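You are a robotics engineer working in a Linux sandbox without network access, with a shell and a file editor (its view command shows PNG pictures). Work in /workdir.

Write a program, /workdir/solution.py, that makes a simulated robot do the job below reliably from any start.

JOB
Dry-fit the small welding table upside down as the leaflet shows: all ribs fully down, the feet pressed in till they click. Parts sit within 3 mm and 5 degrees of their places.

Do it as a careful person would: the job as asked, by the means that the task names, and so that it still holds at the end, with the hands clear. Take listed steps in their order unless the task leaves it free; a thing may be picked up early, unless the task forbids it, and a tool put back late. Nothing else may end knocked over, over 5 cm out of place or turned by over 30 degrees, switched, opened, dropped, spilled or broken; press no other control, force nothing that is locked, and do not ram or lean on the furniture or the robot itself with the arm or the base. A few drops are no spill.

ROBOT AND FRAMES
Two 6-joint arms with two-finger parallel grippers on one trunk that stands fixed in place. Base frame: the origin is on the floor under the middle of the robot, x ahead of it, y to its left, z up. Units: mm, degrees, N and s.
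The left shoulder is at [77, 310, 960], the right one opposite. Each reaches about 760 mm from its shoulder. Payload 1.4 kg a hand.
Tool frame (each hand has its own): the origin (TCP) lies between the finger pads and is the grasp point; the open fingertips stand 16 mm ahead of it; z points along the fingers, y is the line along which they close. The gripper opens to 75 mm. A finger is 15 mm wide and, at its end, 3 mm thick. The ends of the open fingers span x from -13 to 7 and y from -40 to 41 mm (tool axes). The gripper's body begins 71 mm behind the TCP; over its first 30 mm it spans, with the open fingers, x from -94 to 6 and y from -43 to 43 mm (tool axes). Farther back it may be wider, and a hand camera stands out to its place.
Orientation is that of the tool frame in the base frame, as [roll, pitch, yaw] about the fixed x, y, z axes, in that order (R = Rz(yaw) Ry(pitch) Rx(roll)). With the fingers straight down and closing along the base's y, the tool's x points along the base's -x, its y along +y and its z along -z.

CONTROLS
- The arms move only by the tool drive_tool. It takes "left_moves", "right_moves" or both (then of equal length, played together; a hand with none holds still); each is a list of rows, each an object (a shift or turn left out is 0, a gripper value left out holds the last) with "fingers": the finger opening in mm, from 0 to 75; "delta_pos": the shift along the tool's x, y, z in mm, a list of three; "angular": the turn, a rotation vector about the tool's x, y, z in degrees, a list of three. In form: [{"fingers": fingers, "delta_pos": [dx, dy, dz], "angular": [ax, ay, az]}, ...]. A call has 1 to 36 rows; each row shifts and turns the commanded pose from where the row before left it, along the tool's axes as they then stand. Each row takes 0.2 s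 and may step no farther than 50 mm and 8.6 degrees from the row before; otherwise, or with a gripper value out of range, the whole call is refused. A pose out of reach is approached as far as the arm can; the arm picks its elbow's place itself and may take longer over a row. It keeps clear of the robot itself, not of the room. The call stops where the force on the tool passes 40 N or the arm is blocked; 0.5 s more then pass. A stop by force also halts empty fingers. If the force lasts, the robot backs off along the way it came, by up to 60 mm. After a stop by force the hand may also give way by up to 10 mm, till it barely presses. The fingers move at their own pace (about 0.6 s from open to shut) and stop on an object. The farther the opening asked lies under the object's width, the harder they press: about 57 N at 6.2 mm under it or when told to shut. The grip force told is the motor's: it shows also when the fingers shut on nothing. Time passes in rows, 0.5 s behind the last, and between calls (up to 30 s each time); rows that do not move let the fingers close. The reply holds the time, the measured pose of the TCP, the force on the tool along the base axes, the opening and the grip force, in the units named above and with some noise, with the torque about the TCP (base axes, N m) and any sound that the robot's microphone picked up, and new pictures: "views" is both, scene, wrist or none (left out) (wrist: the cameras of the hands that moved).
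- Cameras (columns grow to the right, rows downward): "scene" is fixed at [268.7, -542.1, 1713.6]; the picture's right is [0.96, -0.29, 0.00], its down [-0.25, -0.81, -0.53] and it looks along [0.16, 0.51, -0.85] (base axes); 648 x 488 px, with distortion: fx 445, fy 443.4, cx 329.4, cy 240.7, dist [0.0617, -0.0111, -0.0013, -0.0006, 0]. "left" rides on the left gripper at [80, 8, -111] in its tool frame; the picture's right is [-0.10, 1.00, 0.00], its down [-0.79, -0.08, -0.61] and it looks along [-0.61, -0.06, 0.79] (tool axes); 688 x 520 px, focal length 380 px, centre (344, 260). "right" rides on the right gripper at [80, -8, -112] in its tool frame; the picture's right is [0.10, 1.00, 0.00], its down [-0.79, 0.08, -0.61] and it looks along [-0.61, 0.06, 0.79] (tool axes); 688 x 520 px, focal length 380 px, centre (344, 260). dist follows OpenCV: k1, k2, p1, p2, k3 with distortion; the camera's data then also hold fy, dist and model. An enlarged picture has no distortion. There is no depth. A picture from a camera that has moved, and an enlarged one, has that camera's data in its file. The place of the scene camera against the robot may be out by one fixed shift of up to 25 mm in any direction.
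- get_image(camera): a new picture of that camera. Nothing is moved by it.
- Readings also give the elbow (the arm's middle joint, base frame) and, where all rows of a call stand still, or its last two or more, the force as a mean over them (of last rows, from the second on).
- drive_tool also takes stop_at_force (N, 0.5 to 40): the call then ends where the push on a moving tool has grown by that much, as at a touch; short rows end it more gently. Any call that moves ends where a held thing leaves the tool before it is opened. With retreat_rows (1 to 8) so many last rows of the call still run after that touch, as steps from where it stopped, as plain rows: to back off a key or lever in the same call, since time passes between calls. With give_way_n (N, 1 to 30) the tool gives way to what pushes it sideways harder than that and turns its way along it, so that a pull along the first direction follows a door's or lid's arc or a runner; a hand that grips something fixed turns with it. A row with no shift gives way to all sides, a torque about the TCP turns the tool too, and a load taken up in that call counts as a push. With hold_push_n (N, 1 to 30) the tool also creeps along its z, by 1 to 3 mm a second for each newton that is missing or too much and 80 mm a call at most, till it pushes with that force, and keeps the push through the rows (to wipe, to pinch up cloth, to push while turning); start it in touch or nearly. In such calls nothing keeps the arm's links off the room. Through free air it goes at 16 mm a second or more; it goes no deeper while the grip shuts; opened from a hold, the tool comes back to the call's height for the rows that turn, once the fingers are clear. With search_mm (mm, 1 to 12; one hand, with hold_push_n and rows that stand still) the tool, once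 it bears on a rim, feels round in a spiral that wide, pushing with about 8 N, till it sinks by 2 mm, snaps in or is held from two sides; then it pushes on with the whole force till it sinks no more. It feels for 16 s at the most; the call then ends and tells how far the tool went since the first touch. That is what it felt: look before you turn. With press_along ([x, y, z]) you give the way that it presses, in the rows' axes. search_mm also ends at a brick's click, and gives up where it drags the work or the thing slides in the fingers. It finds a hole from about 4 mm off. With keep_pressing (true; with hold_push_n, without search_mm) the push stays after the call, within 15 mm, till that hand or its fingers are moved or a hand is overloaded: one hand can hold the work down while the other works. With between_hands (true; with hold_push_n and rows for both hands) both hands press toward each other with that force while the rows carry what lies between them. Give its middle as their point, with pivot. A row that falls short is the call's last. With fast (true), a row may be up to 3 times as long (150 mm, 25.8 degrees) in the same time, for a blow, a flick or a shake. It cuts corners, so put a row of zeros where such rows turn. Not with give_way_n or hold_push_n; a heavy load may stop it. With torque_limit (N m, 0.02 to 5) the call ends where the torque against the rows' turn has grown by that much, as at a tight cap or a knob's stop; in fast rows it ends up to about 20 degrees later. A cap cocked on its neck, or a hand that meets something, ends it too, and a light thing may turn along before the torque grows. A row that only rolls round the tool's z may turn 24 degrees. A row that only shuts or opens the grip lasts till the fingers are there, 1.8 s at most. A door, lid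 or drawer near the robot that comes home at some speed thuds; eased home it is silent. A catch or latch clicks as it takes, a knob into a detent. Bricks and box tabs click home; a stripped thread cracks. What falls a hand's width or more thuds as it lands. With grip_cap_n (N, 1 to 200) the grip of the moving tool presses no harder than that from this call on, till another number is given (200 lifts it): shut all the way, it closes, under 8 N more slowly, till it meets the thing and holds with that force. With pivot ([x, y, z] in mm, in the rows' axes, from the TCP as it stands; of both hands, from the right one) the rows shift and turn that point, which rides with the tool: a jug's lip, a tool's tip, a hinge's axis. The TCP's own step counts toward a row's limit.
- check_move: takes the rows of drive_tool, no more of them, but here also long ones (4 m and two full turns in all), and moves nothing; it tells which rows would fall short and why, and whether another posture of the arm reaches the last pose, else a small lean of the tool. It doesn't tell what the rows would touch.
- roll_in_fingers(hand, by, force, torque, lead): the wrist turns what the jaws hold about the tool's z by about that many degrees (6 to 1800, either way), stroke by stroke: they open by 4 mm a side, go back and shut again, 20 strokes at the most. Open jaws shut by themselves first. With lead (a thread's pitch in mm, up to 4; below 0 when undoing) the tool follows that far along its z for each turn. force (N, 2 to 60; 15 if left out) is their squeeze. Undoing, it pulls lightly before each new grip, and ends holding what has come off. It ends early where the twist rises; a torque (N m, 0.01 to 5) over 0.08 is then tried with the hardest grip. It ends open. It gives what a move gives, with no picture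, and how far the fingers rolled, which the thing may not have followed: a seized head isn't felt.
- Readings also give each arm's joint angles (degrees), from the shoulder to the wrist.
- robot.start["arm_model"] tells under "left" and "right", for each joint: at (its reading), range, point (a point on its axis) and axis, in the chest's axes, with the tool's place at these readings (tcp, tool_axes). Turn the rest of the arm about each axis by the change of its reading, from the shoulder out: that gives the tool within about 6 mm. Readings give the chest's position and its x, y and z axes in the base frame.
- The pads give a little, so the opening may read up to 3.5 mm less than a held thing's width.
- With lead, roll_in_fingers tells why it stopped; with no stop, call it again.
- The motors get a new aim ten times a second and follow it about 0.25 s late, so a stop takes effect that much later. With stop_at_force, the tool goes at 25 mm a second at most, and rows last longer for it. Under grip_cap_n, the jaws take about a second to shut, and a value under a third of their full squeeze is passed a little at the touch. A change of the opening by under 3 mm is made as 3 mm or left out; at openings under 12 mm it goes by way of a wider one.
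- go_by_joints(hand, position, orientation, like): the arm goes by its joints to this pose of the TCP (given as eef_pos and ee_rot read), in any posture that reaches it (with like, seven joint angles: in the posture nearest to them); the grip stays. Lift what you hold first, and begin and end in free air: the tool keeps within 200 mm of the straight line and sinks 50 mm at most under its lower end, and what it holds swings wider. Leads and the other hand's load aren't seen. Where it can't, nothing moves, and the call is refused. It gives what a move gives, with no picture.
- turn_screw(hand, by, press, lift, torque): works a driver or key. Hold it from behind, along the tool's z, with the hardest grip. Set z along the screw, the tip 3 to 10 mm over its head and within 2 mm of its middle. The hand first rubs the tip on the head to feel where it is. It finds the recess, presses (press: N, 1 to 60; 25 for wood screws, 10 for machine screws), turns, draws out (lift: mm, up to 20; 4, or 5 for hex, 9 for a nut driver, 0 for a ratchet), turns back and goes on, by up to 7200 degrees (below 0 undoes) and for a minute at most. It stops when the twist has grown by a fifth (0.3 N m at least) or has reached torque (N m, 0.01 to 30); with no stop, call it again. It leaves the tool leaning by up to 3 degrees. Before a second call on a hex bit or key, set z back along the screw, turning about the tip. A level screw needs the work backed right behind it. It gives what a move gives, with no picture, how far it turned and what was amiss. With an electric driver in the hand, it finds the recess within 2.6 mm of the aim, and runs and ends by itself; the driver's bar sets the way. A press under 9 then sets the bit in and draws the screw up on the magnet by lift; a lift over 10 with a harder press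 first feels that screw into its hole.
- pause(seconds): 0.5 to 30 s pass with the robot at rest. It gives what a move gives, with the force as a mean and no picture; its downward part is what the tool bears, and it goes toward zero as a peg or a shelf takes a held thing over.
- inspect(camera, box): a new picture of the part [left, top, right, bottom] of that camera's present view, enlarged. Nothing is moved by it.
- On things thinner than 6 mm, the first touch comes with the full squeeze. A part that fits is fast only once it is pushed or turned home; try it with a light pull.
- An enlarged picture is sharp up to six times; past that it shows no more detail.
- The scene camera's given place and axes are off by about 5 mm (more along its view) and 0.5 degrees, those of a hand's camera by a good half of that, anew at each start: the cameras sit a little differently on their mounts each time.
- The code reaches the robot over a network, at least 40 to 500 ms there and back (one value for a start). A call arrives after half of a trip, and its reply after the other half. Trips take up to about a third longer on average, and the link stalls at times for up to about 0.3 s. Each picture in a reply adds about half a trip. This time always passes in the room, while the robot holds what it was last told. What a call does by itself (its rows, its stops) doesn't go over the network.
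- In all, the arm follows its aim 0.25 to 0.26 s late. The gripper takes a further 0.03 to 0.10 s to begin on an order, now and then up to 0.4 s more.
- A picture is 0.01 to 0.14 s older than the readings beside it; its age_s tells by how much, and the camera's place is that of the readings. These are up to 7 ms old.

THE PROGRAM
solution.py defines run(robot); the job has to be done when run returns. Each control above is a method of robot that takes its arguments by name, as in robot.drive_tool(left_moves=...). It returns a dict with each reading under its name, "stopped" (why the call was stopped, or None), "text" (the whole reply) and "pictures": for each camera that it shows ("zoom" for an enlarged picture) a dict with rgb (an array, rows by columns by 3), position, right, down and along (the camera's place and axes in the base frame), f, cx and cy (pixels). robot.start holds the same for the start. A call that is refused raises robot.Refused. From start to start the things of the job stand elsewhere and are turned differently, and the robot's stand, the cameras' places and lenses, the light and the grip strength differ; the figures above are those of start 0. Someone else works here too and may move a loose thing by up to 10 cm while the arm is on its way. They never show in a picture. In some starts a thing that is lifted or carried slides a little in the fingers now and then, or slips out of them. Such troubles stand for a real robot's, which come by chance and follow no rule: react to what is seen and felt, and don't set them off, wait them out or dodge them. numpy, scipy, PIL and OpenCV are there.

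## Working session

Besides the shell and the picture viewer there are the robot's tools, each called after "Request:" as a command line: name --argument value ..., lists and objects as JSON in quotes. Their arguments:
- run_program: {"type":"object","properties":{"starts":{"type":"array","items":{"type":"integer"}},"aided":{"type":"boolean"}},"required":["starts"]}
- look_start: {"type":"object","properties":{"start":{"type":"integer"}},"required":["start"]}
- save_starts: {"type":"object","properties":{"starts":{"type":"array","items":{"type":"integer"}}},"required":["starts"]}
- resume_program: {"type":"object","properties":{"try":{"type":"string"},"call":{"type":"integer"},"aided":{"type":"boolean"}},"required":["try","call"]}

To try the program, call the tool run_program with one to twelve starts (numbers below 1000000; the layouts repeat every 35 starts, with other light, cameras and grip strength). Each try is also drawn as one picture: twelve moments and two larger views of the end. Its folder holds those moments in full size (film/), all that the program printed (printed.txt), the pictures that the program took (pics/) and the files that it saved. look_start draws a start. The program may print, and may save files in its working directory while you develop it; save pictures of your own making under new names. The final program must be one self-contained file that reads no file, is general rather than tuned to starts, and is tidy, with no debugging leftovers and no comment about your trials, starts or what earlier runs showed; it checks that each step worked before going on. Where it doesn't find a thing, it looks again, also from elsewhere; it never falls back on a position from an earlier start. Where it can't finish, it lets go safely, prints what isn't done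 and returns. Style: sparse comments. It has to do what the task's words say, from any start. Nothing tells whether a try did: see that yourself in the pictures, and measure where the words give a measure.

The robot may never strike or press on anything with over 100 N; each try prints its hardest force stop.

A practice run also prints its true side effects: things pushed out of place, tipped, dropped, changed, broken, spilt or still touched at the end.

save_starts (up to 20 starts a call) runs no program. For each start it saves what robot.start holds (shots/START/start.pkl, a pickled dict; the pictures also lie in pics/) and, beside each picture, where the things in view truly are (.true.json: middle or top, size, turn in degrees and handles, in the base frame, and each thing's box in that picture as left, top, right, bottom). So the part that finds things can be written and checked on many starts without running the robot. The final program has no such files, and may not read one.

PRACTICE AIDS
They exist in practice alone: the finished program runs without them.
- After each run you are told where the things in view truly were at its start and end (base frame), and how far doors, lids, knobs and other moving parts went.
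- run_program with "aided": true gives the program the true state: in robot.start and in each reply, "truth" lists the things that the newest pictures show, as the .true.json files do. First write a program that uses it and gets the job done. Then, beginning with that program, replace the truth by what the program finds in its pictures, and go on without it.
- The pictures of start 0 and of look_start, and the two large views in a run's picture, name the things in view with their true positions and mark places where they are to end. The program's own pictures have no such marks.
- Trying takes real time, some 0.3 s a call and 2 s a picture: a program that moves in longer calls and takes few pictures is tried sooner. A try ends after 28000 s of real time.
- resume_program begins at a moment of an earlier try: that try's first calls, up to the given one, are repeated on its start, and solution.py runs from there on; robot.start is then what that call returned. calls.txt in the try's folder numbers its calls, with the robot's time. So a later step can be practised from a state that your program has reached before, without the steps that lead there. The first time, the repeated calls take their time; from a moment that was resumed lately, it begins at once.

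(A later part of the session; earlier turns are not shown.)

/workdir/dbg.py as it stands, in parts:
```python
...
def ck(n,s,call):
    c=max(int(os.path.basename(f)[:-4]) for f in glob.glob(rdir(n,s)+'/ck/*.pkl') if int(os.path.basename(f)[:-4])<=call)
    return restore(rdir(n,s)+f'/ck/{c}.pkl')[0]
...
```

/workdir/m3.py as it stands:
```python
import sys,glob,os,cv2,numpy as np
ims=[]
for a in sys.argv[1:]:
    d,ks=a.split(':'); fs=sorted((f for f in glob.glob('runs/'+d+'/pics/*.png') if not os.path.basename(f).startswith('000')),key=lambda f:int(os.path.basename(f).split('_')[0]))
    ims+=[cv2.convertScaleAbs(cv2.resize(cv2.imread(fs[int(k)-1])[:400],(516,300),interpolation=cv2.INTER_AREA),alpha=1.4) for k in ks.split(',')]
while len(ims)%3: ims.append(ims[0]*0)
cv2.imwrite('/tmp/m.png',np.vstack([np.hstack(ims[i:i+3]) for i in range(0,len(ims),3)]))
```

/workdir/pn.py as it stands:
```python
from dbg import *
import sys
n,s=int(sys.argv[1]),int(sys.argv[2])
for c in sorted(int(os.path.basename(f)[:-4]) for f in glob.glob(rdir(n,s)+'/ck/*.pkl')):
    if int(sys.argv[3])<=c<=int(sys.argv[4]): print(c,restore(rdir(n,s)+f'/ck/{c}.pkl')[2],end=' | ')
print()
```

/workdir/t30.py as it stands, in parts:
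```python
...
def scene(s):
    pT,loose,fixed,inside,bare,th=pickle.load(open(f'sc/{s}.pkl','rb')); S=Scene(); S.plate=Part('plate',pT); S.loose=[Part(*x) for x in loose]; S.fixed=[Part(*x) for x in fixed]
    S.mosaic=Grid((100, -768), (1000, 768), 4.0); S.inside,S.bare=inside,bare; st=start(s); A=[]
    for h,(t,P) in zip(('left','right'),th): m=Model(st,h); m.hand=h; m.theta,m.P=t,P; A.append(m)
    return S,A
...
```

Request:
run_program --starts '[229,230,231,232,233,234,235,236,237,238,239,240]' --aided true

```text
start 229: the program ran to its end; ended at 1314 s after 475 calls; force stops 0; side effects: none; picture: runs/051_start229/film.png
truly, at the start (base frame, mm): slotted table plate middle [478.0, -110.0, 743.0], turned 176.0 degrees; long tabbed rib middle [421.0, 297.0, 773.0], turned 8.0 degrees; long tabbed rib middle [426.0, 262.0, 773.0], turned 8.0 degrees; long tabbed rib middle [431.0, 226.0, 773.0], turned 8.0 degrees; long tabbed rib middle [436.0, 190.0, 773.0], turned 8.0 degrees; short cross rib middle [499.0, -256.0, 770.0], turned -2.0 degrees; short cross rib middle [498.0, -292.0, 770.0], turned -2.0 degrees; short cross rib middle [497.0, -328.0, 770.0], turned -2.0 degrees; short cross rib middle [496.0, -364.0, 770.0], turned -2.0 degrees; short cross rib middle [495.0, -400.0, 770.0], turned -2.0 degrees; short cross rib middle [494.0, -436.0, 770.0], turned -2.0 degrees; square tube leg middle [474.0, 364.0, 800.0], turned 120.0 degrees; square tube leg middle [560.0, 387.0, 800.0], turned 53.0 degrees; square tube leg middle [624.0, 104.0, 800.0], turned 1.0 degrees; square tube leg middle [483.0, 97.0, 800.0], turned -106.0 degrees; push-in foot middle [283.0, -59.0, 752.0], turned -175.0 degrees
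truly, at the end (base frame, mm): slotted table plate middle [480.0, -78.0, 743.0], turned 160.0 degrees; long tabbed rib middle [451.0, -158.0, 765.0], turned 160.0 degrees; long tabbed rib middle [463.0, -124.0, 765.0], turned -20.0 degrees; long tabbed rib middle [509.0, 2.0, 765.0], turned -20.0 degrees; long tabbed rib middle [497.0, -32.0, 765.0], turned 160.0 degrees; short cross rib middle [449.0, -67.0, 768.0], turned 70.0 degrees; short cross rib middle [511.0, -90.0, 768.0], turned 70.0 degrees; short cross rib middle [573.0, -112.0, 768.0], turned 70.0 degrees; short cross rib middle [607.0, -124.0, 768.0], turned 70.0 degrees; short cross rib middle [387.0, -44.0, 768.0], turned 70.0 degrees; short cross rib middle [353.0, -32.0, 768.0], turned 70.0 degrees; square tube leg middle [474.0, 364.0, 800.0], turned 120.0 degrees; square tube leg middle [560.0, 387.0, 800.0], turned 53.0 degrees; square tube leg middle [280.0, 35.0, 800.0], turned -90.0 degrees; square tube leg middle [483.0, 97.0, 800.0], turned -105.0 degrees; push-in foot middle [283.0, -59.0, 752.0], turned -175.0 degrees
The table is dry-fitted.

start 230: the program ran to its end; ended at 1381 s after 469 calls; force stops 0; side effects: none; picture: runs/051_start230/film.png
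truly, at the start (base frame, mm): slotted table plate middle [472.0, -63.0, 743.0], turned 93.0 degrees; long tabbed rib middle [480.0, 244.0, 773.0], turned -1.0 degrees; long tabbed rib middle [479.0, 208.0, 773.0], turned -1.0 degrees; long tabbed rib middle [478.0, 172.0, 773.0], turned -1.0 degrees; long tabbed rib middle [478.0, 136.0, 773.0], turned -1.0 degrees; short cross rib middle [499.0, -311.0, 770.0], turned 0.0 degrees; short cross rib middle [499.0, -347.0, 770.0], turned 0.0 degrees; short cross rib middle [499.0, -383.0, 770.0], turned 0.0 degrees; short cross rib middle [498.0, -419.0, 770.0], turned 0.0 degrees; short cross rib middle [498.0, -455.0, 770.0], turned 0.0 degrees; short cross rib middle [498.0, -491.0, 770.0], turned 0.0 degrees; square tube leg middle [559.0, 306.0, 800.0], turned -58.0 degrees; square tube leg middle [630.0, 340.0, 800.0], turned -74.0 degrees; square tube leg middle [296.0, 216.0, 800.0], turned 68.0 degrees; square tube leg middle [533.0, 424.0, 800.0], turned -15.0 degrees; push-in foot middle [378.0, -272.0, 752.0], turned -125.0 degrees
truly, at the end (base frame, mm): slotted table plate middle [469.0, -63.0, 743.0], turned 93.0 degrees; long tabbed rib middle [419.0, -65.0, 765.0], turned -87.0 degrees; long tabbed rib middle [383.0, -67.0, 765.0], turned -87.0 degrees; long tabbed rib middle [518.0, -60.0, 765.0], turned -87.0 degrees; long tabbed rib middle [553.0, -59.0, 765.0], turned -87.0 degrees; short cross rib middle [473.0, -162.0, 768.0], turned 3.0 degrees; short cross rib middle [475.0, -198.0, 768.0], turned 3.0 degrees; short cross rib middle [470.0, -96.0, 768.0], turned 3.0 degrees; short cross rib middle [466.0, -30.0, 768.0], turned 3.0 degrees; short cross rib middle [463.0, 36.0, 768.0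], turned 3.0 degrees; short cross rib middle [461.0, 72.0, 768.0], turned 3.0 degrees; square tube leg middle [559.0, 306.0, 800.0], turned -58.0 degrees; square tube leg middle [630.0, 340.0, 800.0], turned -74.0 degrees; square tube leg middle [296.0, 216.0, 800.0], turned 68.0 degrees; square tube leg middle [533.0, 424.0, 800.0], turned -15.0 degrees; push-in foot middle [378.0, -272.0, 752.0], turned -125.0 degrees
The table is dry-fitted.

start 231: the program ran to its end; ended at 1178 s after 424 calls; force stops 0; side effects: none; picture: runs/051_start231/film.png
truly, at the start (base frame, mm): slotted table plate middle [464.0, -67.0, 743.0], turned 3.0 degrees; long tabbed rib middle [432.0, 210.0, 773.0], turned -13.0 degrees; long tabbed rib middle [423.0, 175.0, 773.0], turned -13.0 degrees; long tabbed rib middle [415.0, 140.0, 773.0], turned -13.0 degrees; long tabbed rib middle [407.0, 105.0, 773.0], turned -13.0 degrees; short cross rib middle [529.0, -290.0, 770.0], turned 7.0 degrees; short cross rib middle [534.0, -326.0, 770.0], turned 7.0 degrees; short cross rib middle [538.0, -361.0, 770.0], turned 7.0 degrees; short cross rib middle [543.0, -397.0, 770.0], turned 7.0 degrees; short cross rib middle [547.0, -433.0, 770.0], turned 7.0 degrees; short cross rib middle [552.0, -469.0, 770.0], turned 7.0 degrees; square tube leg middle [469.0, 286.0, 800.0], turned 20.0 degrees; square tube leg middle [537.0, 443.0, 800.0], turned 3.0 degrees; square tube leg middle [593.0, 414.0, 800.0], turned -54.0 degrees; square tube leg middle [291.0, 363.0, 800.0], turned -45.0 degrees; push-in foot middle [527.0, -213.0, 752.0], turned -8.0 degrees
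truly, at the end (base frame, mm): slotted table plate middle [403.0, -40.0, 743.0], turned -12.0 degrees; long tabbed rib middle [420.0, 43.0, 765.0], turned -12.0 degrees; long tabbed rib middle [413.0, 8.0, 765.0], turned -12.0 degrees; long tabbed rib middle [392.0, -88.0, 765.0], turned -12.0 degrees; long tabbed rib middle [384.0, -123.0, 765.0], turned -12.0 degrees; short cross rib middle [434.0, -47.0, 768.0], turned 78.0 degrees; short cross rib middle [370.0, -33.0, 768.0], turned 78.0 degrees; short cross rib middle [534.0, -69.0, 768.0], turned 78.0 degrees; short cross rib middle [499.0, -61.0, 768.0], turned 78.0 degrees; short cross rib middle [305.0, -19.0, 768.0], turned 78.0 degrees; short cross rib middle [270.0, -11.0, 768.0], turned 78.0 degrees; square tube leg middle [469.0, 286.0, 800.0], turned 20.0 degrees; square tube leg middle [537.0, 443.0, 800.0], turned 3.0 degrees; square tube leg middle [593.0, 414.0, 800.0], turned -54.0 degrees; square tube leg middle [291.0, 363.0, 800.0], turned -45.0 degrees; push-in foot middle [527.0, -213.0, 752.0], turned -8.0 degrees
The table is dry-fitted.

start 232: the program ran to its end; ended at 1204 s after 428 calls; force stops 0; side effects: none; picture: runs/051_start232/film.png
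truly, at the start (base frame, mm): slotted table plate middle [457.0, -70.0, 743.0], turned -159.0 degrees; long tabbed rib middle [454.0, 265.0, 773.0], turned -2.0 degrees; long tabbed rib middle [453.0, 229.0, 773.0], turned -2.0 degrees; long tabbed rib middle [452.0, 193.0, 773.0], turned -2.0 degrees; long tabbed rib middle [451.0, 157.0, 773.0], turned -2.0 degrees; short cross rib middle [571.0, -277.0, 770.0], turned 3.0 degrees; short cross rib middle [573.0, -313.0, 770.0], turned 3.0 degrees; short cross rib middle [574.0, -349.0, 770.0], turned 3.0 degrees; short cross rib middle [576.0, -385.0, 770.0], turned 3.0 degrees; short cross rib middle [578.0, -421.0, 770.0], turned 3.0 degrees; short cross rib middle [580.0, -457.0, 770.0], turned 3.0 degrees; square tube leg middle [452.0, 323.0, 800.0], turned -110.0 degrees; square tube leg middle [347.0, 388.0, 800.0], turned 98.0 degrees; square tube leg middle [265.0, 204.0, 800.0], turned 122.0 degrees; square tube leg middle [653.0, 271.0, 800.0], turned 132.0 degrees; push-in foot middle [323.0, -375.0, 752.0], turned 121.0 degrees
truly, at the end (base frame, mm): slotted table plate middle [374.0, -42.0, 743.0], turned -174.0 degrees; long tabbed rib middle [364.0, 42.0, 765.0], turned 7.0 degrees; long tabbed rib middle [379.0, -91.0, 765.0], turned 7.0 degrees; long tabbed rib middle [368.0, 6.0, 765.0], turned 7.0 degrees; long tabbed rib middle [383.0, -127.0, 765.0], turned 7.0 degrees; short cross rib middle [407.0, -39.0, 768.0], turned 96.0 degrees; short cross rib middle [341.0, -46.0, 768.0], turned 96.0 degrees; short cross rib middle [508.0, -27.0, 768.0], turned 96.0 degrees; short cross rib middle [472.0, -31.0, 768.0], turned 96.0 degrees; short cross rib middle [275.0, -54.0, 768.0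], turned 97.0 degrees; short cross rib middle [240.0, -58.0, 768.0], turned 96.0 degrees; square tube leg middle [452.0, 323.0, 800.0], turned -110.0 degrees; square tube leg middle [347.0, 388.0, 800.0], turned 98.0 degrees; square tube leg middle [265.0, 204.0, 800.0], turned 122.0 degrees; square tube leg middle [653.0, 271.0, 800.0], turned 132.0 degrees; push-in foot middle [323.0, -375.0, 752.0], turned 121.0 degrees
The table is dry-fitted.

start 233: the program ran to its end; ended at 1648 s after 525 calls; force stops 0; side effects: none; picture: runs/051_start233/film.png
truly, at the start (base frame, mm): slotted table plate middle [465.0, -52.0, 743.0], turned 179.0 degrees; long tabbed rib middle [376.0, 247.0, 773.0], turned 5.0 degrees; long tabbed rib middle [379.0, 211.0, 773.0], turned 5.0 degrees; long tabbed rib middle [382.0, 175.0, 773.0], turned 5.0 degrees; long tabbed rib middle [385.0, 139.0, 773.0], turned 5.0 degrees; short cross rib middle [504.0, -234.0, 770.0], turned 28.0 degrees; short cross rib middle [521.0, -265.0, 770.0], turned 28.0 degrees; short cross rib middle [538.0, -297.0, 770.0], turned 28.0 degrees; short cross rib middle [555.0, -329.0, 770.0], turned 28.0 degrees; short cross rib middle [572.0, -360.0, 770.0], turned 28.0 degrees; short cross rib middle [590.0, -392.0, 770.0], turned 28.0 degrees; square tube leg middle [506.0, 347.0, 800.0], turned 113.0 degrees; square tube leg middle [567.0, 333.0, 800.0], turned -61.0 degrees; square tube leg middle [616.0, 181.0, 800.0], turned -60.0 degrees; square tube leg middle [337.0, 494.0, 800.0], turned -54.0 degrees; push-in foot middle [419.0, -520.0, 752.0], turned -115.0 degrees
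truly, at the end (base frame, mm): slotted table plate middle [389.0, -23.0, 743.0], turned 179.0 degrees; long tabbed rib middle [388.0, -108.0, 765.0], turned -1.0 degrees; long tabbed rib middle [389.0, -72.0, 765.0], turned -1.0 degrees; long tabbed rib middle [390.0, 26.0, 765.0], turned 179.0 degrees; long tabbed rib middle [390.0, 62.0, 765.0], turned -1.0 degrees; short cross rib middle [422.0, -24.0, 768.0], turned 89.0 degrees; short cross rib middle [356.0, -23.0, 768.0], turned 89.0 degrees; short cross rib middle [524.0, -25.0, 768.0], turned 89.0 degrees; short cross rib middle [489.0, -24.0, 768.0], turned 89.0 degrees; short cross rib middle [290.0, -22.0, 768.0], turned 89.0 degrees; short cross rib middle [254.0, -22.0, 768.0], turned 89.0 degrees; square tube leg middle [506.0, 347.0, 800.0], turned 113.0 degrees; square tube leg middle [567.0, 333.0, 800.0], turned -61.0 degrees; square tube leg middle [616.0, 181.0, 800.0], turned -60.0 degrees; square tube leg middle [337.0, 494.0, 800.0], turned -54.0 degrees; push-in foot middle [419.0, -520.0, 752.0], turned -115.0 degrees
The table is dry-fitted.

start 234: the program ran to its end; ended at 1296 s after 456 calls; force stops 0; side effects: none; picture: runs/051_start234/film.png
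truly, at the start (base frame, mm): slotted table plate middle [450.0, -74.0, 743.0], turned -91.0 degrees; long tabbed rib middle [476.0, 227.0, 773.0], turned 2.0 degrees; long tabbed rib middle [477.0, 191.0, 773.0], turned 2.0 degrees; long tabbed rib middle [478.0, 155.0, 773.0], turned 2.0 degrees; long tabbed rib middle [480.0, 119.0, 773.0], turned 2.0 degrees; short cross rib middle [515.0, -299.0, 770.0], turned 21.0 degrees; short cross rib middle [528.0, -333.0, 770.0], turned 21.0 degrees; short cross rib middle [541.0, -366.0, 770.0], turned 21.0 degrees; short cross rib middle [554.0, -400.0, 770.0], turned 21.0 degrees; short cross rib middle [567.0, -433.0, 770.0], turned 21.0 degrees; short cross rib middle [579.0, -467.0, 770.0], turned 21.0 degrees; square tube leg middle [295.0, 372.0, 800.0], turned 132.0 degrees; square tube leg middle [495.0, 290.0, 800.0], turned 73.0 degrees; square tube leg middle [622.0, 355.0, 800.0], turned -107.0 degrees; square tube leg middle [659.0, 240.0, 800.0], turned -111.0 degrees; push-in foot middle [372.0, -374.0, 752.0], turned -126.0 degrees
truly, at the end (base frame, mm): slotted table plate middle [447.0, -74.0, 743.0], turned -91.0 degrees; long tabbed rib middle [362.0, -73.0, 765.0], turned -91.0 degrees; long tabbed rib middle [398.0, -74.0, 765.0], turned -91.0 degrees; long tabbed rib middle [496.0, -75.0, 765.0], turned -91.0 degrees; long tabbed rib middle [532.0, -76.0, 765.0], turned 89.0 degrees; short cross rib middle [447.0, -41.0, 768.0], turned -1.0 degrees; short cross rib middle [446.0, -108.0, 768.0], turned -1.0 degrees; short cross rib middle [449.0, 60.0, 768.0], turned -1.0 degrees; short cross rib middle [449.0, 24.0, 768.0], turned -1.0 degrees; short cross rib middle [445.0, -174.0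, 768.0], turned -1.0 degrees; short cross rib middle [444.0, -210.0, 768.0], turned -1.0 degrees; square tube leg middle [295.0, 372.0, 800.0], turned 132.0 degrees; square tube leg middle [495.0, 290.0, 800.0], turned 73.0 degrees; square tube leg middle [622.0, 355.0, 800.0], turned -107.0 degrees; square tube leg middle [659.0, 240.0, 800.0], turned -111.0 degrees; push-in foot middle [372.0, -374.0, 752.0], turned -126.0 degrees
The table is dry-fitted.

start 235: the program ran to its end; ended at 1117 s after 408 calls; force stops 0; side effects: none; picture: runs/051_start235/film.png
truly, at the start (base frame, mm): slotted table plate middle [396.0, 1.0, 743.0], turned -10.0 degrees; long tabbed rib middle [437.0, 278.0, 773.0], turned -6.0 degrees; long tabbed rib middle [434.0, 242.0, 773.0], turned -6.0 degrees; long tabbed rib middle [430.0, 207.0, 773.0], turned -6.0 degrees; long tabbed rib middle [426.0, 171.0, 773.0], turned -6.0 degrees; short cross rib middle [488.0, -256.0, 770.0], turned -6.0 degrees; short cross rib middle [484.0, -292.0, 770.0], turned -6.0 degrees; short cross rib middle [481.0, -328.0, 770.0], turned -6.0 degrees; short cross rib middle [477.0, -364.0, 770.0], turned -6.0 degrees; short cross rib middle [474.0, -400.0, 770.0], turned -6.0 degrees; short cross rib middle [470.0, -436.0, 770.0], turned -6.0 degrees; square tube leg middle [336.0, 386.0, 800.0], turned 89.0 degrees; square tube leg middle [252.0, 397.0, 800.0], turned 62.0 degrees; square tube leg middle [436.0, 402.0, 800.0], turned -97.0 degrees; square tube leg middle [230.0, 310.0, 800.0], turned 15.0 degrees; push-in foot middle [284.0, -533.0, 752.0], turned -20.0 degrees
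truly, at the end (base frame, mm): slotted table plate middle [396.0, 1.0, 743.0], turned -10.0 degrees; long tabbed rib middle [410.0, 85.0, 765.0], turned -10.0 degrees; long tabbed rib middle [404.0, 50.0, 765.0], turned -10.0 degrees; long tabbed rib middle [387.0, -47.0, 765.0], turned -10.0 degrees; long tabbed rib middle [381.0, -82.0, 765.0], turned -10.0 degrees; short cross rib middle [529.0, -23.0, 768.0], turned 80.0 degrees; short cross rib middle [493.0, -16.0, 768.0], turned 80.0 degrees; short cross rib middle [428.0, -5.0, 768.0], turned 80.0 degrees; short cross rib middle [363.0, 7.0, 768.0], turned 80.0 degrees; short cross rib middle [262.0, 25.0, 768.0], turned -100.0 degrees; short cross rib middle [298.0, 19.0, 768.0], turned 80.0 degrees; square tube leg middle [336.0, 386.0, 800.0], turned 89.0 degrees; square tube leg middle [252.0, 397.0, 800.0], turned 62.0 degrees; square tube leg middle [436.0, 402.0, 800.0], turned -97.0 degrees; square tube leg middle [230.0, 310.0, 800.0], turned 15.0 degrees; push-in foot middle [284.0, -533.0, 752.0], turned -20.0 degrees
The table is dry-fitted.

start 236: the program ran to its end; ended at 1218 s after 424 calls; force stops 0; side effects: none; picture: runs/051_start236/film.png
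truly, at the start (base frame, mm): slotted table plate middle [414.0, -66.0, 743.0], turned -86.0 degrees; long tabbed rib middle [410.0, 243.0, 773.0], turned 0.0 degrees; long tabbed rib middle [410.0, 207.0, 773.0], turned 0.0 degrees; long tabbed rib middle [410.0, 171.0, 773.0], turned 0.0 degrees; long tabbed rib middle [410.0, 135.0, 773.0], turned 0.0 degrees; short cross rib middle [474.0, -286.0, 770.0], turned 20.0 degrees; short cross rib middle [486.0, -320.0, 770.0], turned 20.0 degrees; short cross rib middle [499.0, -353.0, 770.0], turned 20.0 degrees; short cross rib middle [511.0, -387.0, 770.0], turned 20.0 degrees; short cross rib middle [523.0, -421.0, 770.0], turned 20.0 degrees; short cross rib middle [536.0, -455.0, 770.0], turned 20.0 degrees; square tube leg middle [410.0, 301.0, 800.0], turned 10.0 degrees; square tube leg middle [569.0, 102.0, 800.0], turned 179.0 degrees; square tube leg middle [230.0, 336.0, 800.0], turned 121.0 degrees; push-in foot middle [232.0, -126.0, 752.0], turned 153.0 degrees; push-in foot middle [262.0, -435.0, 752.0], turned 112.0 degrees
truly, at the end (base frame, mm): slotted table plate middle [412.0, -65.0, 743.0], turned -85.0 degrees; long tabbed rib middle [327.0, -72.0, 765.0], turned -85.0 degrees; long tabbed rib middle [362.0, -69.0, 765.0], turned -85.0 degrees; long tabbed rib middle [496.0, -58.0, 765.0], turned -85.0 degrees; long tabbed rib middle [460.0, -61.0, 765.0], turned 95.0 degrees; short cross rib middle [414.0, -98.0, 768.0], turned 5.0 degrees; short cross rib middle [408.0, -32.0, 768.0], turned 5.0 degrees; short cross rib middle [422.0, -200.0, 768.0], turned 5.0 degrees; short cross rib middle [419.0, -164.0, 768.0], turned 5.0 degrees; short cross rib middle [403.0, 34.0, 768.0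], turned 5.0 degrees; short cross rib middle [401.0, 69.0, 768.0], turned 5.0 degrees; square tube leg middle [212.0, 99.0, 800.0], turned -154.0 degrees; square tube leg middle [569.0, 95.0, 800.0], turned -144.0 degrees; square tube leg middle [230.0, 336.0, 800.0], turned 121.0 degrees; push-in foot middle [232.0, -126.0, 752.0], turned 153.0 degrees; push-in foot middle [262.0, -435.0, 752.0], turned 112.0 degrees
The table is dry-fitted.

start 237: the program ran to its end; ended at 2366 s after 906 calls; force stops 0; side effects: none; picture: runs/051_start237/film.png
truly, at the start (base frame, mm): slotted table plate middle [462.0, -38.0, 743.0], turned -89.0 degrees; long tabbed rib middle [411.0, 269.0, 773.0], turned 10.0 degrees; long tabbed rib middle [417.0, 233.0, 773.0], turned 10.0 degrees; long tabbed rib middle [424.0, 198.0, 773.0], turned 10.0 degrees; long tabbed rib middle [430.0, 162.0, 773.0], turned 10.0 degrees; short cross rib middle [508.0, -262.0, 770.0], turned 25.0 degrees; short cross rib middle [523.0, -295.0, 770.0], turned 25.0 degrees; short cross rib middle [539.0, -328.0, 770.0], turned 25.0 degrees; short cross rib middle [554.0, -360.0, 770.0], turned 25.0 degrees; short cross rib middle [570.0, -393.0, 770.0], turned 25.0 degrees; short cross rib middle [585.0, -425.0, 770.0], turned 25.0 degrees; square tube leg middle [362.0, 336.0, 800.0], turned -28.0 degrees; square tube leg middle [371.0, 417.0, 800.0], turned -63.0 degrees; square tube leg middle [654.0, 325.0, 800.0], turned -36.0 degrees; square tube leg middle [558.0, 415.0, 800.0], turned 136.0 degrees; push-in foot middle [328.0, -303.0, 752.0], turned -98.0 degrees
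truly, at the end (base frame, mm): slotted table plate middle [459.0, -40.0, 743.0], turned -89.0 degrees; long tabbed rib middle [373.0, -42.0, 765.0], turned -89.0 degrees; long tabbed rib middle [508.0, -39.0, 765.0], turned -89.0 degrees; long tabbed rib middle [409.0, -41.0, 765.0], turned -89.0 degrees; long tabbed rib middle [543.0, -38.0, 765.0], turned 91.0 degrees; short cross rib middle [457.0, -7.0, 768.0], turned 1.0 degrees; short cross rib middle [459.0, -73.0, 768.0], turned 1.0 degrees; short cross rib middle [455.0, 95.0, 768.0], turned 1.0 degrees; short cross rib middle [509.0, -225.0, 746.0], turned 22.0 degrees; short cross rib middle [456.0, 59.0, 768.0], turned 1.0 degrees; short cross rib middle [460.0, -139.0, 768.0], turned 1.0 degrees; square tube leg middle [362.0, 336.0, 800.0], turned -28.0 degrees; square tube leg middle [371.0, 417.0, 800.0], turned -63.0 degrees; square tube leg middle [654.0, 325.0, 800.0], turned -36.0 degrees; square tube leg middle [558.0, 415.0, 800.0], turned 136.0 degrees; push-in foot middle [328.0, -303.0, 752.0], turned -98.0 degrees
                  ~~^~~
ZeroDivisionError: division by zero

start 238: the program ran to its end; ended at 1296 s after 454 calls; force stops 0; side effects: none; picture: runs/051_start238/film.png
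truly, at the start (base frame, mm): slotted table plate middle [543.0, 16.0, 743.0], turned -91.0 degrees; long tabbed rib middle [507.0, 327.0, 773.0], turned 7.0 degrees; long tabbed rib middle [512.0, 291.0, 773.0], turned 7.0 degrees; long tabbed rib middle [516.0, 255.0, 773.0], turned 7.0 degrees; long tabbed rib middle [520.0, 220.0, 773.0], turned 7.0 degrees; short cross rib middle [526.0, -187.0, 770.0], turned 0.0 degrees; short cross rib middle [526.0, -223.0, 770.0], turned 0.0 degrees; short cross rib middle [526.0, -295.0, 770.0], turned 0.0 degrees; short cross rib middle [526.0, -331.0, 770.0], turned 0.0 degrees; short cross rib middle [526.0, -367.0, 770.0], turned 0.0 degrees; square tube leg middle [336.0, 125.0, 800.0], turned 92.0 degrees; square tube leg middle [509.0, 387.0, 800.0], turned 162.0 degrees; square tube leg middle [645.0, 459.0, 800.0], turned 167.0 degrees; square tube leg middle [489.0, 462.0, 800.0], turned -66.0 degrees; push-in foot middle [412.0, -406.0, 752.0], turned 130.0 degrees; push-in foot middle [350.0, -78.0, 752.0], turned 18.0 degrees
truly, at the end (base frame, mm): slotted table plate middle [501.0, 18.0, 743.0], turned -75.0 degrees; long tabbed rib middle [419.0, -3.0, 765.0], turned -75.0 degrees; long tabbed rib middle [583.0, 40.0, 765.0], turned -75.0 degrees; long tabbed rib middle [549.0, 31.0, 765.0], turned -75.0 degrees; long tabbed rib middle [453.0, 6.0, 765.0], turned -75.0 degrees; short cross rib middle [467.0, 149.0, 768.0], turned -165.0 degrees; short cross rib middle [476.0, 114.0, 768.0], turned 15.0 degrees; short cross rib middle [526.0, -78.0, 768.0], turned 15.0 degrees; short cross rib middle [535.0, -113.0, 768.0], turned 15.0 degrees; short cross rib middle [509.0, -14.0, 768.0], turned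 15.0 degrees; short cross rib middle [493.0, 50.0, 768.0], turned 15.0 degrees; square tube leg middle [336.0, 125.0, 800.0], turned 92.0 degrees; square tube leg middle [509.0, 387.0, 800.0], turned 162.0 degrees; square tube leg middle [645.0, 459.0, 800.0], turned 167.0 degrees; square tube leg middle [489.0, 462.0, 800.0], turned -66.0 degrees; push-in foot middle [412.0, -406.0, 752.0], turned 130.0 degrees
The table is dry-fitted.

start 239: the program ran to its end; ended at 1353 s after 450 calls; force stops 0; side effects: none; picture: runs/051_start239/film.png
truly, at the start (base frame, mm): slotted table plate middle [483.0, -3.0, 743.0], turned -82.0 degrees; long tabbed rib middle [374.0, 328.0, 773.0], turned 8.0 degrees; long tabbed rib middle [379.0, 292.0, 773.0], turned 8.0 degrees; long tabbed rib middle [384.0, 257.0, 773.0], turned 8.0 degrees; long tabbed rib middle [389.0, 221.0, 773.0], turned 8.0 degrees; short cross rib middle [525.0, -235.0, 770.0], turned -12.0 degrees; short cross rib middle [517.0, -271.0, 770.0], turned -12.0 degrees; short cross rib middle [510.0, -306.0, 770.0], turned -12.0 degrees; short cross rib middle [503.0, -341.0, 770.0], turned -12.0 degrees; short cross rib middle [495.0, -376.0, 770.0], turned -12.0 degrees; short cross rib middle [488.0, -411.0, 770.0], turned -12.0 degrees; square tube leg middle [452.0, 405.0, 800.0], turned 7.0 degrees; square tube leg middle [365.0, 474.0, 800.0], turned 82.0 degrees; square tube leg middle [552.0, 393.0, 800.0], turned 90.0 degrees; square tube leg middle [531.0, 472.0, 800.0], turned -87.0 degrees; push-in foot middle [277.0, -23.0, 752.0], turned -163.0 degrees
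truly, at the end (base frame, mm): slotted table plate middle [481.0, -3.0, 743.0], turned -82.0 degrees; long tabbed rib middle [432.0, -10.0, 765.0], turned -82.0 degrees; long tabbed rib middle [530.0, 4.0, 765.0], turned -82.0 degrees; long tabbed rib middle [565.0, 9.0, 765.0], turned -82.0 degrees; long tabbed rib middle [397.0, -15.0, 765.0], turned 98.0 degrees; short cross rib middle [467.0, 95.0, 768.0], turned 8.0 degrees; short cross rib middle [462.0, 130.0, 768.0], turned 8.0 degrees; short cross rib middle [494.0, -101.0, 768.0], turned 8.0 degrees; short cross rib middle [499.0, -137.0, 768.0], turned 8.0 degrees; short cross rib middle [485.0, -36.0, 768.0], turned 8.0 degrees; short cross rib middle [476.0, 29.0, 768.0], turned 8.0 degrees; square tube leg middle [452.0, 405.0, 800.0], turned 7.0 degrees; square tube leg middle [365.0, 474.0, 800.0], turned 82.0 degrees; square tube leg middle [552.0, 393.0, 800.0], turned 90.0 degrees; square tube leg middle [531.0, 472.0, 800.0], turned -87.0 degrees; push-in foot middle [277.0, -23.0, 752.0], turned -163.0 degrees
The table is dry-fitted.

start 240: the program ran to its end; ended at 1772 s after 543 calls; force stops 0; side effects: none; picture: runs/051_start240/film.png
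truly, at the start (base frame, mm): slotted table plate middle [480.0, 26.0, 743.0], turned -91.0 degrees; long tabbed rib middle [385.0, 406.0, 773.0], turned 8.0 degrees; long tabbed rib middle [391.0, 370.0, 773.0], turned 8.0 degrees; long tabbed rib middle [396.0, 335.0, 773.0], turned 8.0 degrees; long tabbed rib middle [401.0, 299.0, 773.0], turned 8.0 degrees; short cross rib middle [519.0, -178.0, 770.0], turned 12.0 degrees; short cross rib middle [527.0, -214.0, 770.0], turned 12.0 degrees; short cross rib middle [534.0, -249.0, 770.0], turned 12.0 degrees; short cross rib middle [542.0, -284.0, 770.0], turned 12.0 degrees; short cross rib middle [549.0, -319.0, 770.0], turned 12.0 degrees; short cross rib middle [556.0, -355.0, 770.0], turned 12.0 degrees; square tube leg middle [282.0, 142.0, 800.0], turned 39.0 degrees; square tube leg middle [365.0, 539.0, 800.0], turned 66.0 degrees; square tube leg middle [637.0, 266.0, 800.0], turned -102.0 degrees; square tube leg middle [558.0, 242.0, 800.0], turned -84.0 degrees; push-in foot middle [285.0, -185.0, 752.0], turned 16.0 degrees
truly, at the end (base frame, mm): slotted table plate middle [476.0, 28.0, 743.0], turned -79.0 degrees; long tabbed rib middle [560.0, 45.0, 765.0], turned -78.0 degrees; long tabbed rib middle [393.0, 11.0, 765.0], turned -78.0 degrees; long tabbed rib middle [428.0, 18.0, 765.0], turned -78.0 degrees; long tabbed rib middle [525.0, 38.0, 765.0], turned -78.0 degrees; short cross rib middle [470.0, 60.0, 768.0], turned 12.0 degrees; short cross rib middle [450.0, 160.0, 768.0], turned 12.0 degrees; short cross rib middle [483.0, -5.0, 768.0], turned 11.0 degrees; short cross rib middle [496.0, -69.0, 768.0], turned 11.0 degrees; short cross rib middle [456.0, 125.0, 768.0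], turned 11.0 degrees; short cross rib middle [503.0, -105.0, 768.0], turned 12.0 degrees; square tube leg middle [282.0, 142.0, 800.0], turned 39.0 degrees; square tube leg middle [365.0, 539.0, 800.0], turned 66.0 degrees; square tube leg middle [637.0, 266.0, 800.0], turned -102.0 degrees; square tube leg middle [558.0, 242.0, 800.0], turned -84.0 degrees; push-in foot middle [144.0, -120.0, 58.0], turned 7.0 degrees
The table is dry-fitted.
```

```bash
cd /workdir; for s in $(seq 229 240); do W=330 ./R 51 $s | grep -v '^$'; done
```

```text
== 229 ins 10
83 F-long 486,78,920 L@insert S(368 0.79 0|497,146,742|90) R32 H 
237 F-long 490,145,921 L@insert S(466 0.92 17|471,214,767|90) R14 H 
== 230 ins 11
87 F-long 512,22,917 L@insert S(393 0.81 0|469,24,759|89) R15 H !158:Snaga part is not fully down R42 
213 F-long 421,-57,802 L@insert S(295 0.81 0|417,-57,766|1) 
318 F-cross 464,-20,843 L@insert S(142 0.80 0|464,-19,767|0) 
== 231 ins 10
109 F-long 422,170,815 L@pick S(724 0.93 0|417,171,773|0) 
320 F-cross 537,-436,811 L@pick S(169 0.75 0|533,-438,766|1) 
374 F-cross 263,-9,843 L@insert S(163 0.85 0|260,-11,767|0) 
== 232 ins 10
87 F-long 448,89,902 L@insert S(591 0.85 0|454,144,773|0) 
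194 F-long 366,28,777 L@insert S(412 0.86 0|362,31,766|0) 
272 F-cross 338,-54,841 L@insert S(224 0.88 0|337,-55,768|0) 
== 233 ins 10
86 F-long 392,195,914 L@insert S(626 0.96 0|390,224,791|0) 
114 F-long 396,57,783 L@insert S(351 0.87 0|393,82,747|102) D S(383 0.85 0|531,80,747|99) R24 H R8 
474 F-cross 563,-319,945 L@insert S(488 0.93 0|586,-365,787|0) 
== 234 ins 10
58 F-long 481,111,870 L@insert S(389 0.78 0|484,115,773|0) 
138 F-long 488,186,815 L@pick S(503 0.88 0|482,187,774|0) 
191 F-long 369,-77,804 L@insert S(481 0.88 0|365,-73,771|0) 
297 F-cross 455,60,844 L@insert S(513 0.95 1|442,99,760|139) R10 H 
== 235 ins 10
244 F-cross 495,-3,842 L@insert S(164 0.89 0|497,-6,767|0) 
297 F-cross 319,19,856 L@insert S(267 0.89 0|363,7,792|89) R12 H 
== 236 ins 10
85 F-long 474,116,919 L@insert S(653 0.90 0|492,134,768|90) S(158 0.91 0|562,93,800|0) R17 H S(333 0.77 0|328,-395,767|0) 
348 F-cross 397,33,841 L@insert S(200 0.90 0|397,33,767|1) 
== 237 ins 9
58 F-long 545,-52,806 L@insert S(213 0.75 0|540,-55,764|2) 
110 F-long 506,-58,806 L@insert S(393 0.84 0|500,-53,770|0) 
159 F-long 431,161,887 L@insert S(427 0.79 0|429,183,773|0) 
269 F-cross 456,-85,825 L@insert S(175 0.90 0|453,-87,767|0) 
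356 F-cross 502,-175,1002 L@insert S(315 0.89 5|493,-234,754|57) D S(19 0.91 0|553,-422,769|12) S(15 0.86 0|453,47,779|11) !415:a part was not found  S(65 0.84 0|218,-281,764|11) !520:a part or its place is out o !568:a part or its place is out o !616:a part or its place is out o !664:a part or its place is out o !712:a part or 
== 238 ins 13
154 F-long 491,232,920 L@insert S(453 0.78 0|501,285,791|0) 
261 F-cross 532,-115,843 L@insert S(186 0.94 0|531,-117,767|0) 
== 239 ins 14
L@insert S(377 0.74 0|507,22,748|88) R27 H 
161 F-long 424,-13,803 L@insert S(446 0.86 0|427,-9,770|0) 
== 240 ins 11
179 F-long 403,0,813 L@insert S(277 0.77 0|397,5,771|0) 
285 F-cross 506,-113,840 L@insert S(204 0.81 0|511,-134,762|1) R7 R6 
322 F-cross 550,-330,810 L@pick S(448 0.93 0|545,-330,770|0) 
372 F-cross 545,-252,867 L@insert S(238 0.77 0|545,-294,770|0) R13 L@pick S(251 0.80 3|314,-139,743|89) R19 H 
```

```bash
cd /workdir; f() { echo "== $1"; grep -E 'HOP|TROUBLE|SEEK|FORCED|gripped|at grasp|spot|dragged|REPLY|review' runs/051_start$1/log.txt | awk -v a=$2 -v b=$3 '$1>=a&&$1<=b' | sed -E 's/\[<Frame.*//' | cut -c1-140; }; f 237 356 420 | grep -v 'review.* 0\.[89]'; f 240 372 430 | grep -v 'review.* 0\.[89]'; python pn.py 51 237 350 420; python pn.py 51 240 370 440
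```

```text
== 237
356 1048 REPLY drive_tool None heard: thud
356 1048 FORCED cross [502.0 -175.6 1002.1]
359 1052 TROUBLE Lost cross insert
372 1097 SEEK cross 315.30 0.89 5 [493.1 -234.3 754.0] 57.34
375 1136 spot cross 1.00 64.74 1.00 [0.7 -0.4 -0.3 0.8 0.2 -0.0] #123 
386 1151 dragged [-6.7 23.0 0.0] [-2.1 26.8 -8.6] [1.9 -2.2 -12.0]
401 1198 review foot 0.71 [0.1 1.0 -0.9 0.1 -0.3 -0.2]
401 1198 SEEK cross 19.36 0.91 0 [553.0 -422.4 769.0] 12.27
415 1263 SEEK cross 15.08 0.86 0 [453.6 47.4 779.5] 11.75
415 1263 TROUBLE Trouble('a part was not found') 
== 240
372 1182 FORCED cross [545.5 -252.4 867.0]
375 1188 TROUBLE Lost cross insert
389 1236 SEEK cross 238.58 0.77 0 [545.0 -294.6 770.1] 0.10
389 1236 review cross 0.77 [-0.0 -0.0 0.0 0.0 0.0 -0.0]
389 1236 HOP cross right True 5.58 [545.0 -294.6 792.1] [499.5 -79.7 790.0] [-2.5 -30.0] 5.00 [0.0 0.0 0.0]
391 1269 spot cross 0.96 80.67 0.94 [0.8 0.1 0.4 -0.2 -0.1 0.1] #124 
393 1279 at grasp [2.0 0.1 0.5 -0.1 0.3 -0.1]
394 1281 gripped 4.70 [1.4 0.5 0.5 -0.1 0.2 -0.1]
415 1334 HOP cross right True 10.17 [544.2 -330.4 792.2] [464.9 115.8 790.0] [-3.2 -40.0] 5.00 [0.0 0.0 0.0]
417 1344 spot cross 0.95 73.25 0.92 [2.2 -0.4 0.8 -0.2 -0.4 -0.0] #133 
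419 1354 at grasp [2.5 0.0 0.9 -0.0 0.3 0.0]
420 1356 gripped 4.70 [2.4 -0.1 0.9 0.0 0.3 0.1]
359 116 | 372 122 | 387 123 | 401 129 | 
375 117 | 389 123 | 415 132 | 
```

```bash
cd /workdir; f() { echo "== $1"; grep -E 'HOP|TROUBLE|SEEK|FORCED|gripped|at grasp|spot|dragged|REPLY|review' runs/051_start$1/log.txt | awk -v a=$2 -v b=$3 '$1>=a&&$1<=b' | sed -E 's/\[<Frame.*//' | cut -c1-140; }; f 240 440 530 | grep -v 'review.* 0\.[89]'; python pn.py 51 240 430 540; python m3.py 051_start237:117,119,121,124,126,128
```

```text
== 240
446 1427 HOP cross right False 13.93 [511.2 -134.1 783.7] False [-4.2 -25.0] 5.00 [0.0 0.0 0.0]
448 1439 spot cross 1.00 64.73 1.00 [0.6 -0.0 0.2 3.8 -0.3 -0.1] #142 
450 1449 at grasp [1.6 -0.5 1.5 0.1 0.2 0.1]
451 1451 gripped 4.30 [1.8 -0.4 1.2 0.1 0.4 -0.0]
461 1484 REPLY drive_tool None heard: thud
461 1484 HOP cross left True 7.88 [331.5 -139.0 784.9] [457.8 150.6 790.0] [-1.7 -20.0] 5.00 [0.0 0.0 0.0]
464 1498 spot cross 0.63 48.14 0.61 [0.0 8.6 0.1 -4.1 0.0 3.7] #145 
466 1508 at grasp [-0.9 0.1 -1.3 -0.1 0.1 -0.0]
467 1510 gripped 0.00 [-1.0 0.1 -1.4 -0.1 -0.0 -0.0]
469 1514 TROUBLE Lost cross pick
483 1566 review foot 0.59 [-3.9 1.5 -1.6 -0.9 -0.0 -2.4]
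483 1566 SEEK cross 251.41 0.80 3 [314.4 -139.4 743.6] 89.72
483 1566 review foot 0.62 [-3.2 1.7 -2.0 -1.3 0.1 -2.4]
483 1566 review foot 0.72 [-0.1 0.0 0.1 -0.3 -0.6 -0.0]
483 1566 HOP cross right False 19.90 [292.5 -140.8 743.7] False [12.9 -7.9] 44.00 [0.0 0.0 0.0]
485 1597 spot cross 1.00 94.07 1.00 [0.9 0.4 -0.2 -0.1 0.1 0.3] #152 
488 1609 at grasp [0.7 1.3 0.9 -0.1 0.3 -0.2]
489 1611 gripped 43.30 [0.6 1.1 0.9 -0.2 0.2 -0.2]
498 1644 at grasp [1.0 1.0 0.0 -0.1 0.1 0.0]
499 1645 gripped 4.70 [1.1 0.9 0.1 -0.1 0.2 0.0]
511 1682 HOP cross left True 5.04 [331.9 -60.9 788.1] [457.8 150.6 790.0] [-0.9 -10.0] 5.00 [0.0 0.0 0.0]
514 1691 spot cross 1.00 41.93 1.00 [-0.5 -0.5 0.1 0.7 -0.2 -0.5] #158 
516 1702 at grasp [-0.8 -0.3 -0.7 0.0 -0.0 0.1]
517 1703 gripped 4.70 [-0.7 -0.2 -0.7 -0.0 -0.1 0.1]
446 141 | 461 144 | 469 145 | 483 151 | 511 157 | 
```

View /tmp/m.png

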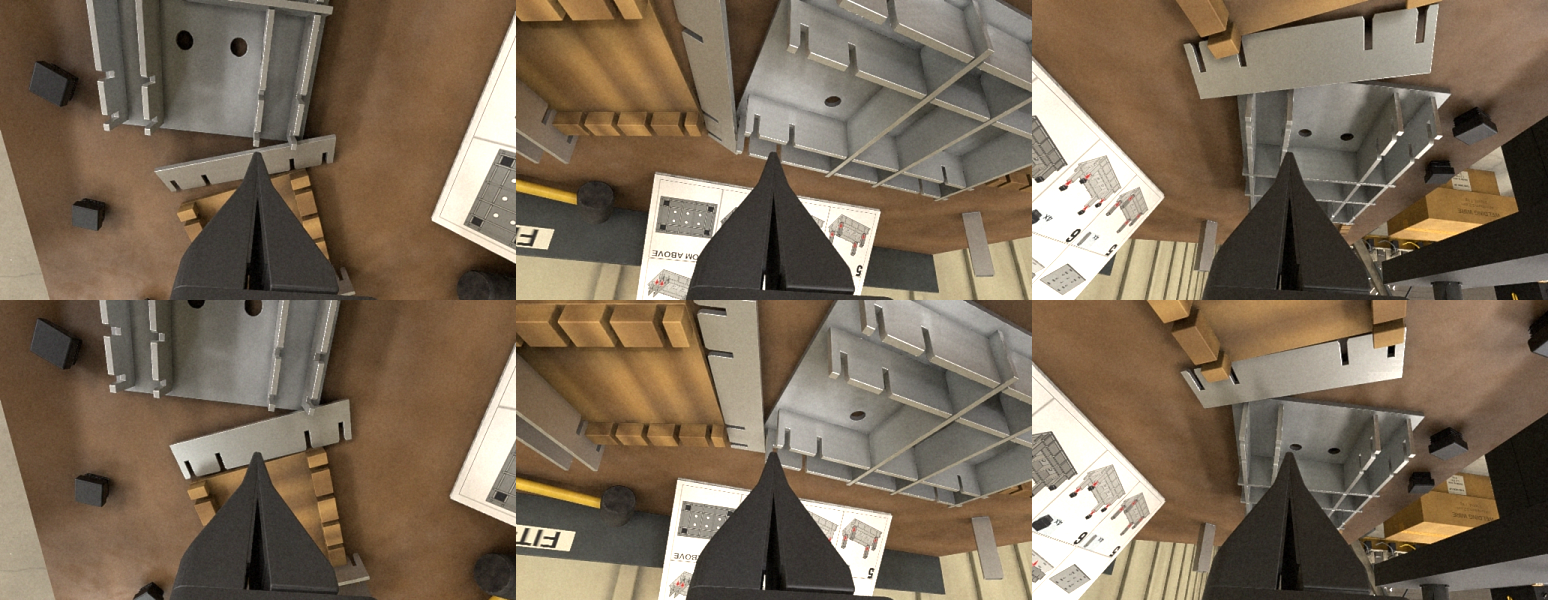

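```bash
cd /workdir; awk '$1>=451&&$1<=461' runs/051_start240/log.txt | cut -c1-150; cat > t86.py <<'EOF'
from dbg import *
j=ck(51,240,446); print([np.round(p.middle) for p in j.scene.loose if p.kind=='foot'])
j=ck(51,240,511); print([np.round(p.middle) for p in j.scene.loose if p.kind=='foot'],j.scene.lost)
EOF
python t86.py
```

```text
451 1451 gripped 4.30 [1.8 -0.4 1.2 0.1 0.4 -0.0]
453 1454 held cross 1.00 39.47 [0.1 0.4 0.5 -0.9 -0.2 -0.0] [1.0 0.2 0.9 0.2 1.0 0.2] #143
453 1454 go right 51 6.99
456 1465 held cross 1.00 39.49 [-0.1 0.1 0.0 0.1 -0.2 0.1] [0.9 0.2 1.0 0.2 0.9 0.2] #144
457 1470   still [-0.1 -0.4 -0.5] [-0.6 0.0 1.5 -1.8 0.1 0.2]
458 1473 set down [1.2 -1.7 0.9 -0.2 -0.3 -0.3]
459 1477 letting go [-0.2 -0.4 0.1 0.0 -0.3 -0.1]
461 1484 REPLY drive_tool None heard: thud
461 1484 HOP cross left True 7.88 [331.5 -139.0 784.9] [457.8 150.6 790.0] [-1.7 -20.0] 5.00 [0.0 0.0 0.0]
461 1484 go right 47 27.94
[array([348.,  20., 751.]), array([ 303., -388.,  752.]), array([ 285., -191.,  752.]), array([ 390., -426.,  752.])]
[array([ 303., -388.,  752.]), array([ 390., -426.,  752.]), array([ 285., -191.,  752.]), array([351.,  22., 753.])] []
```

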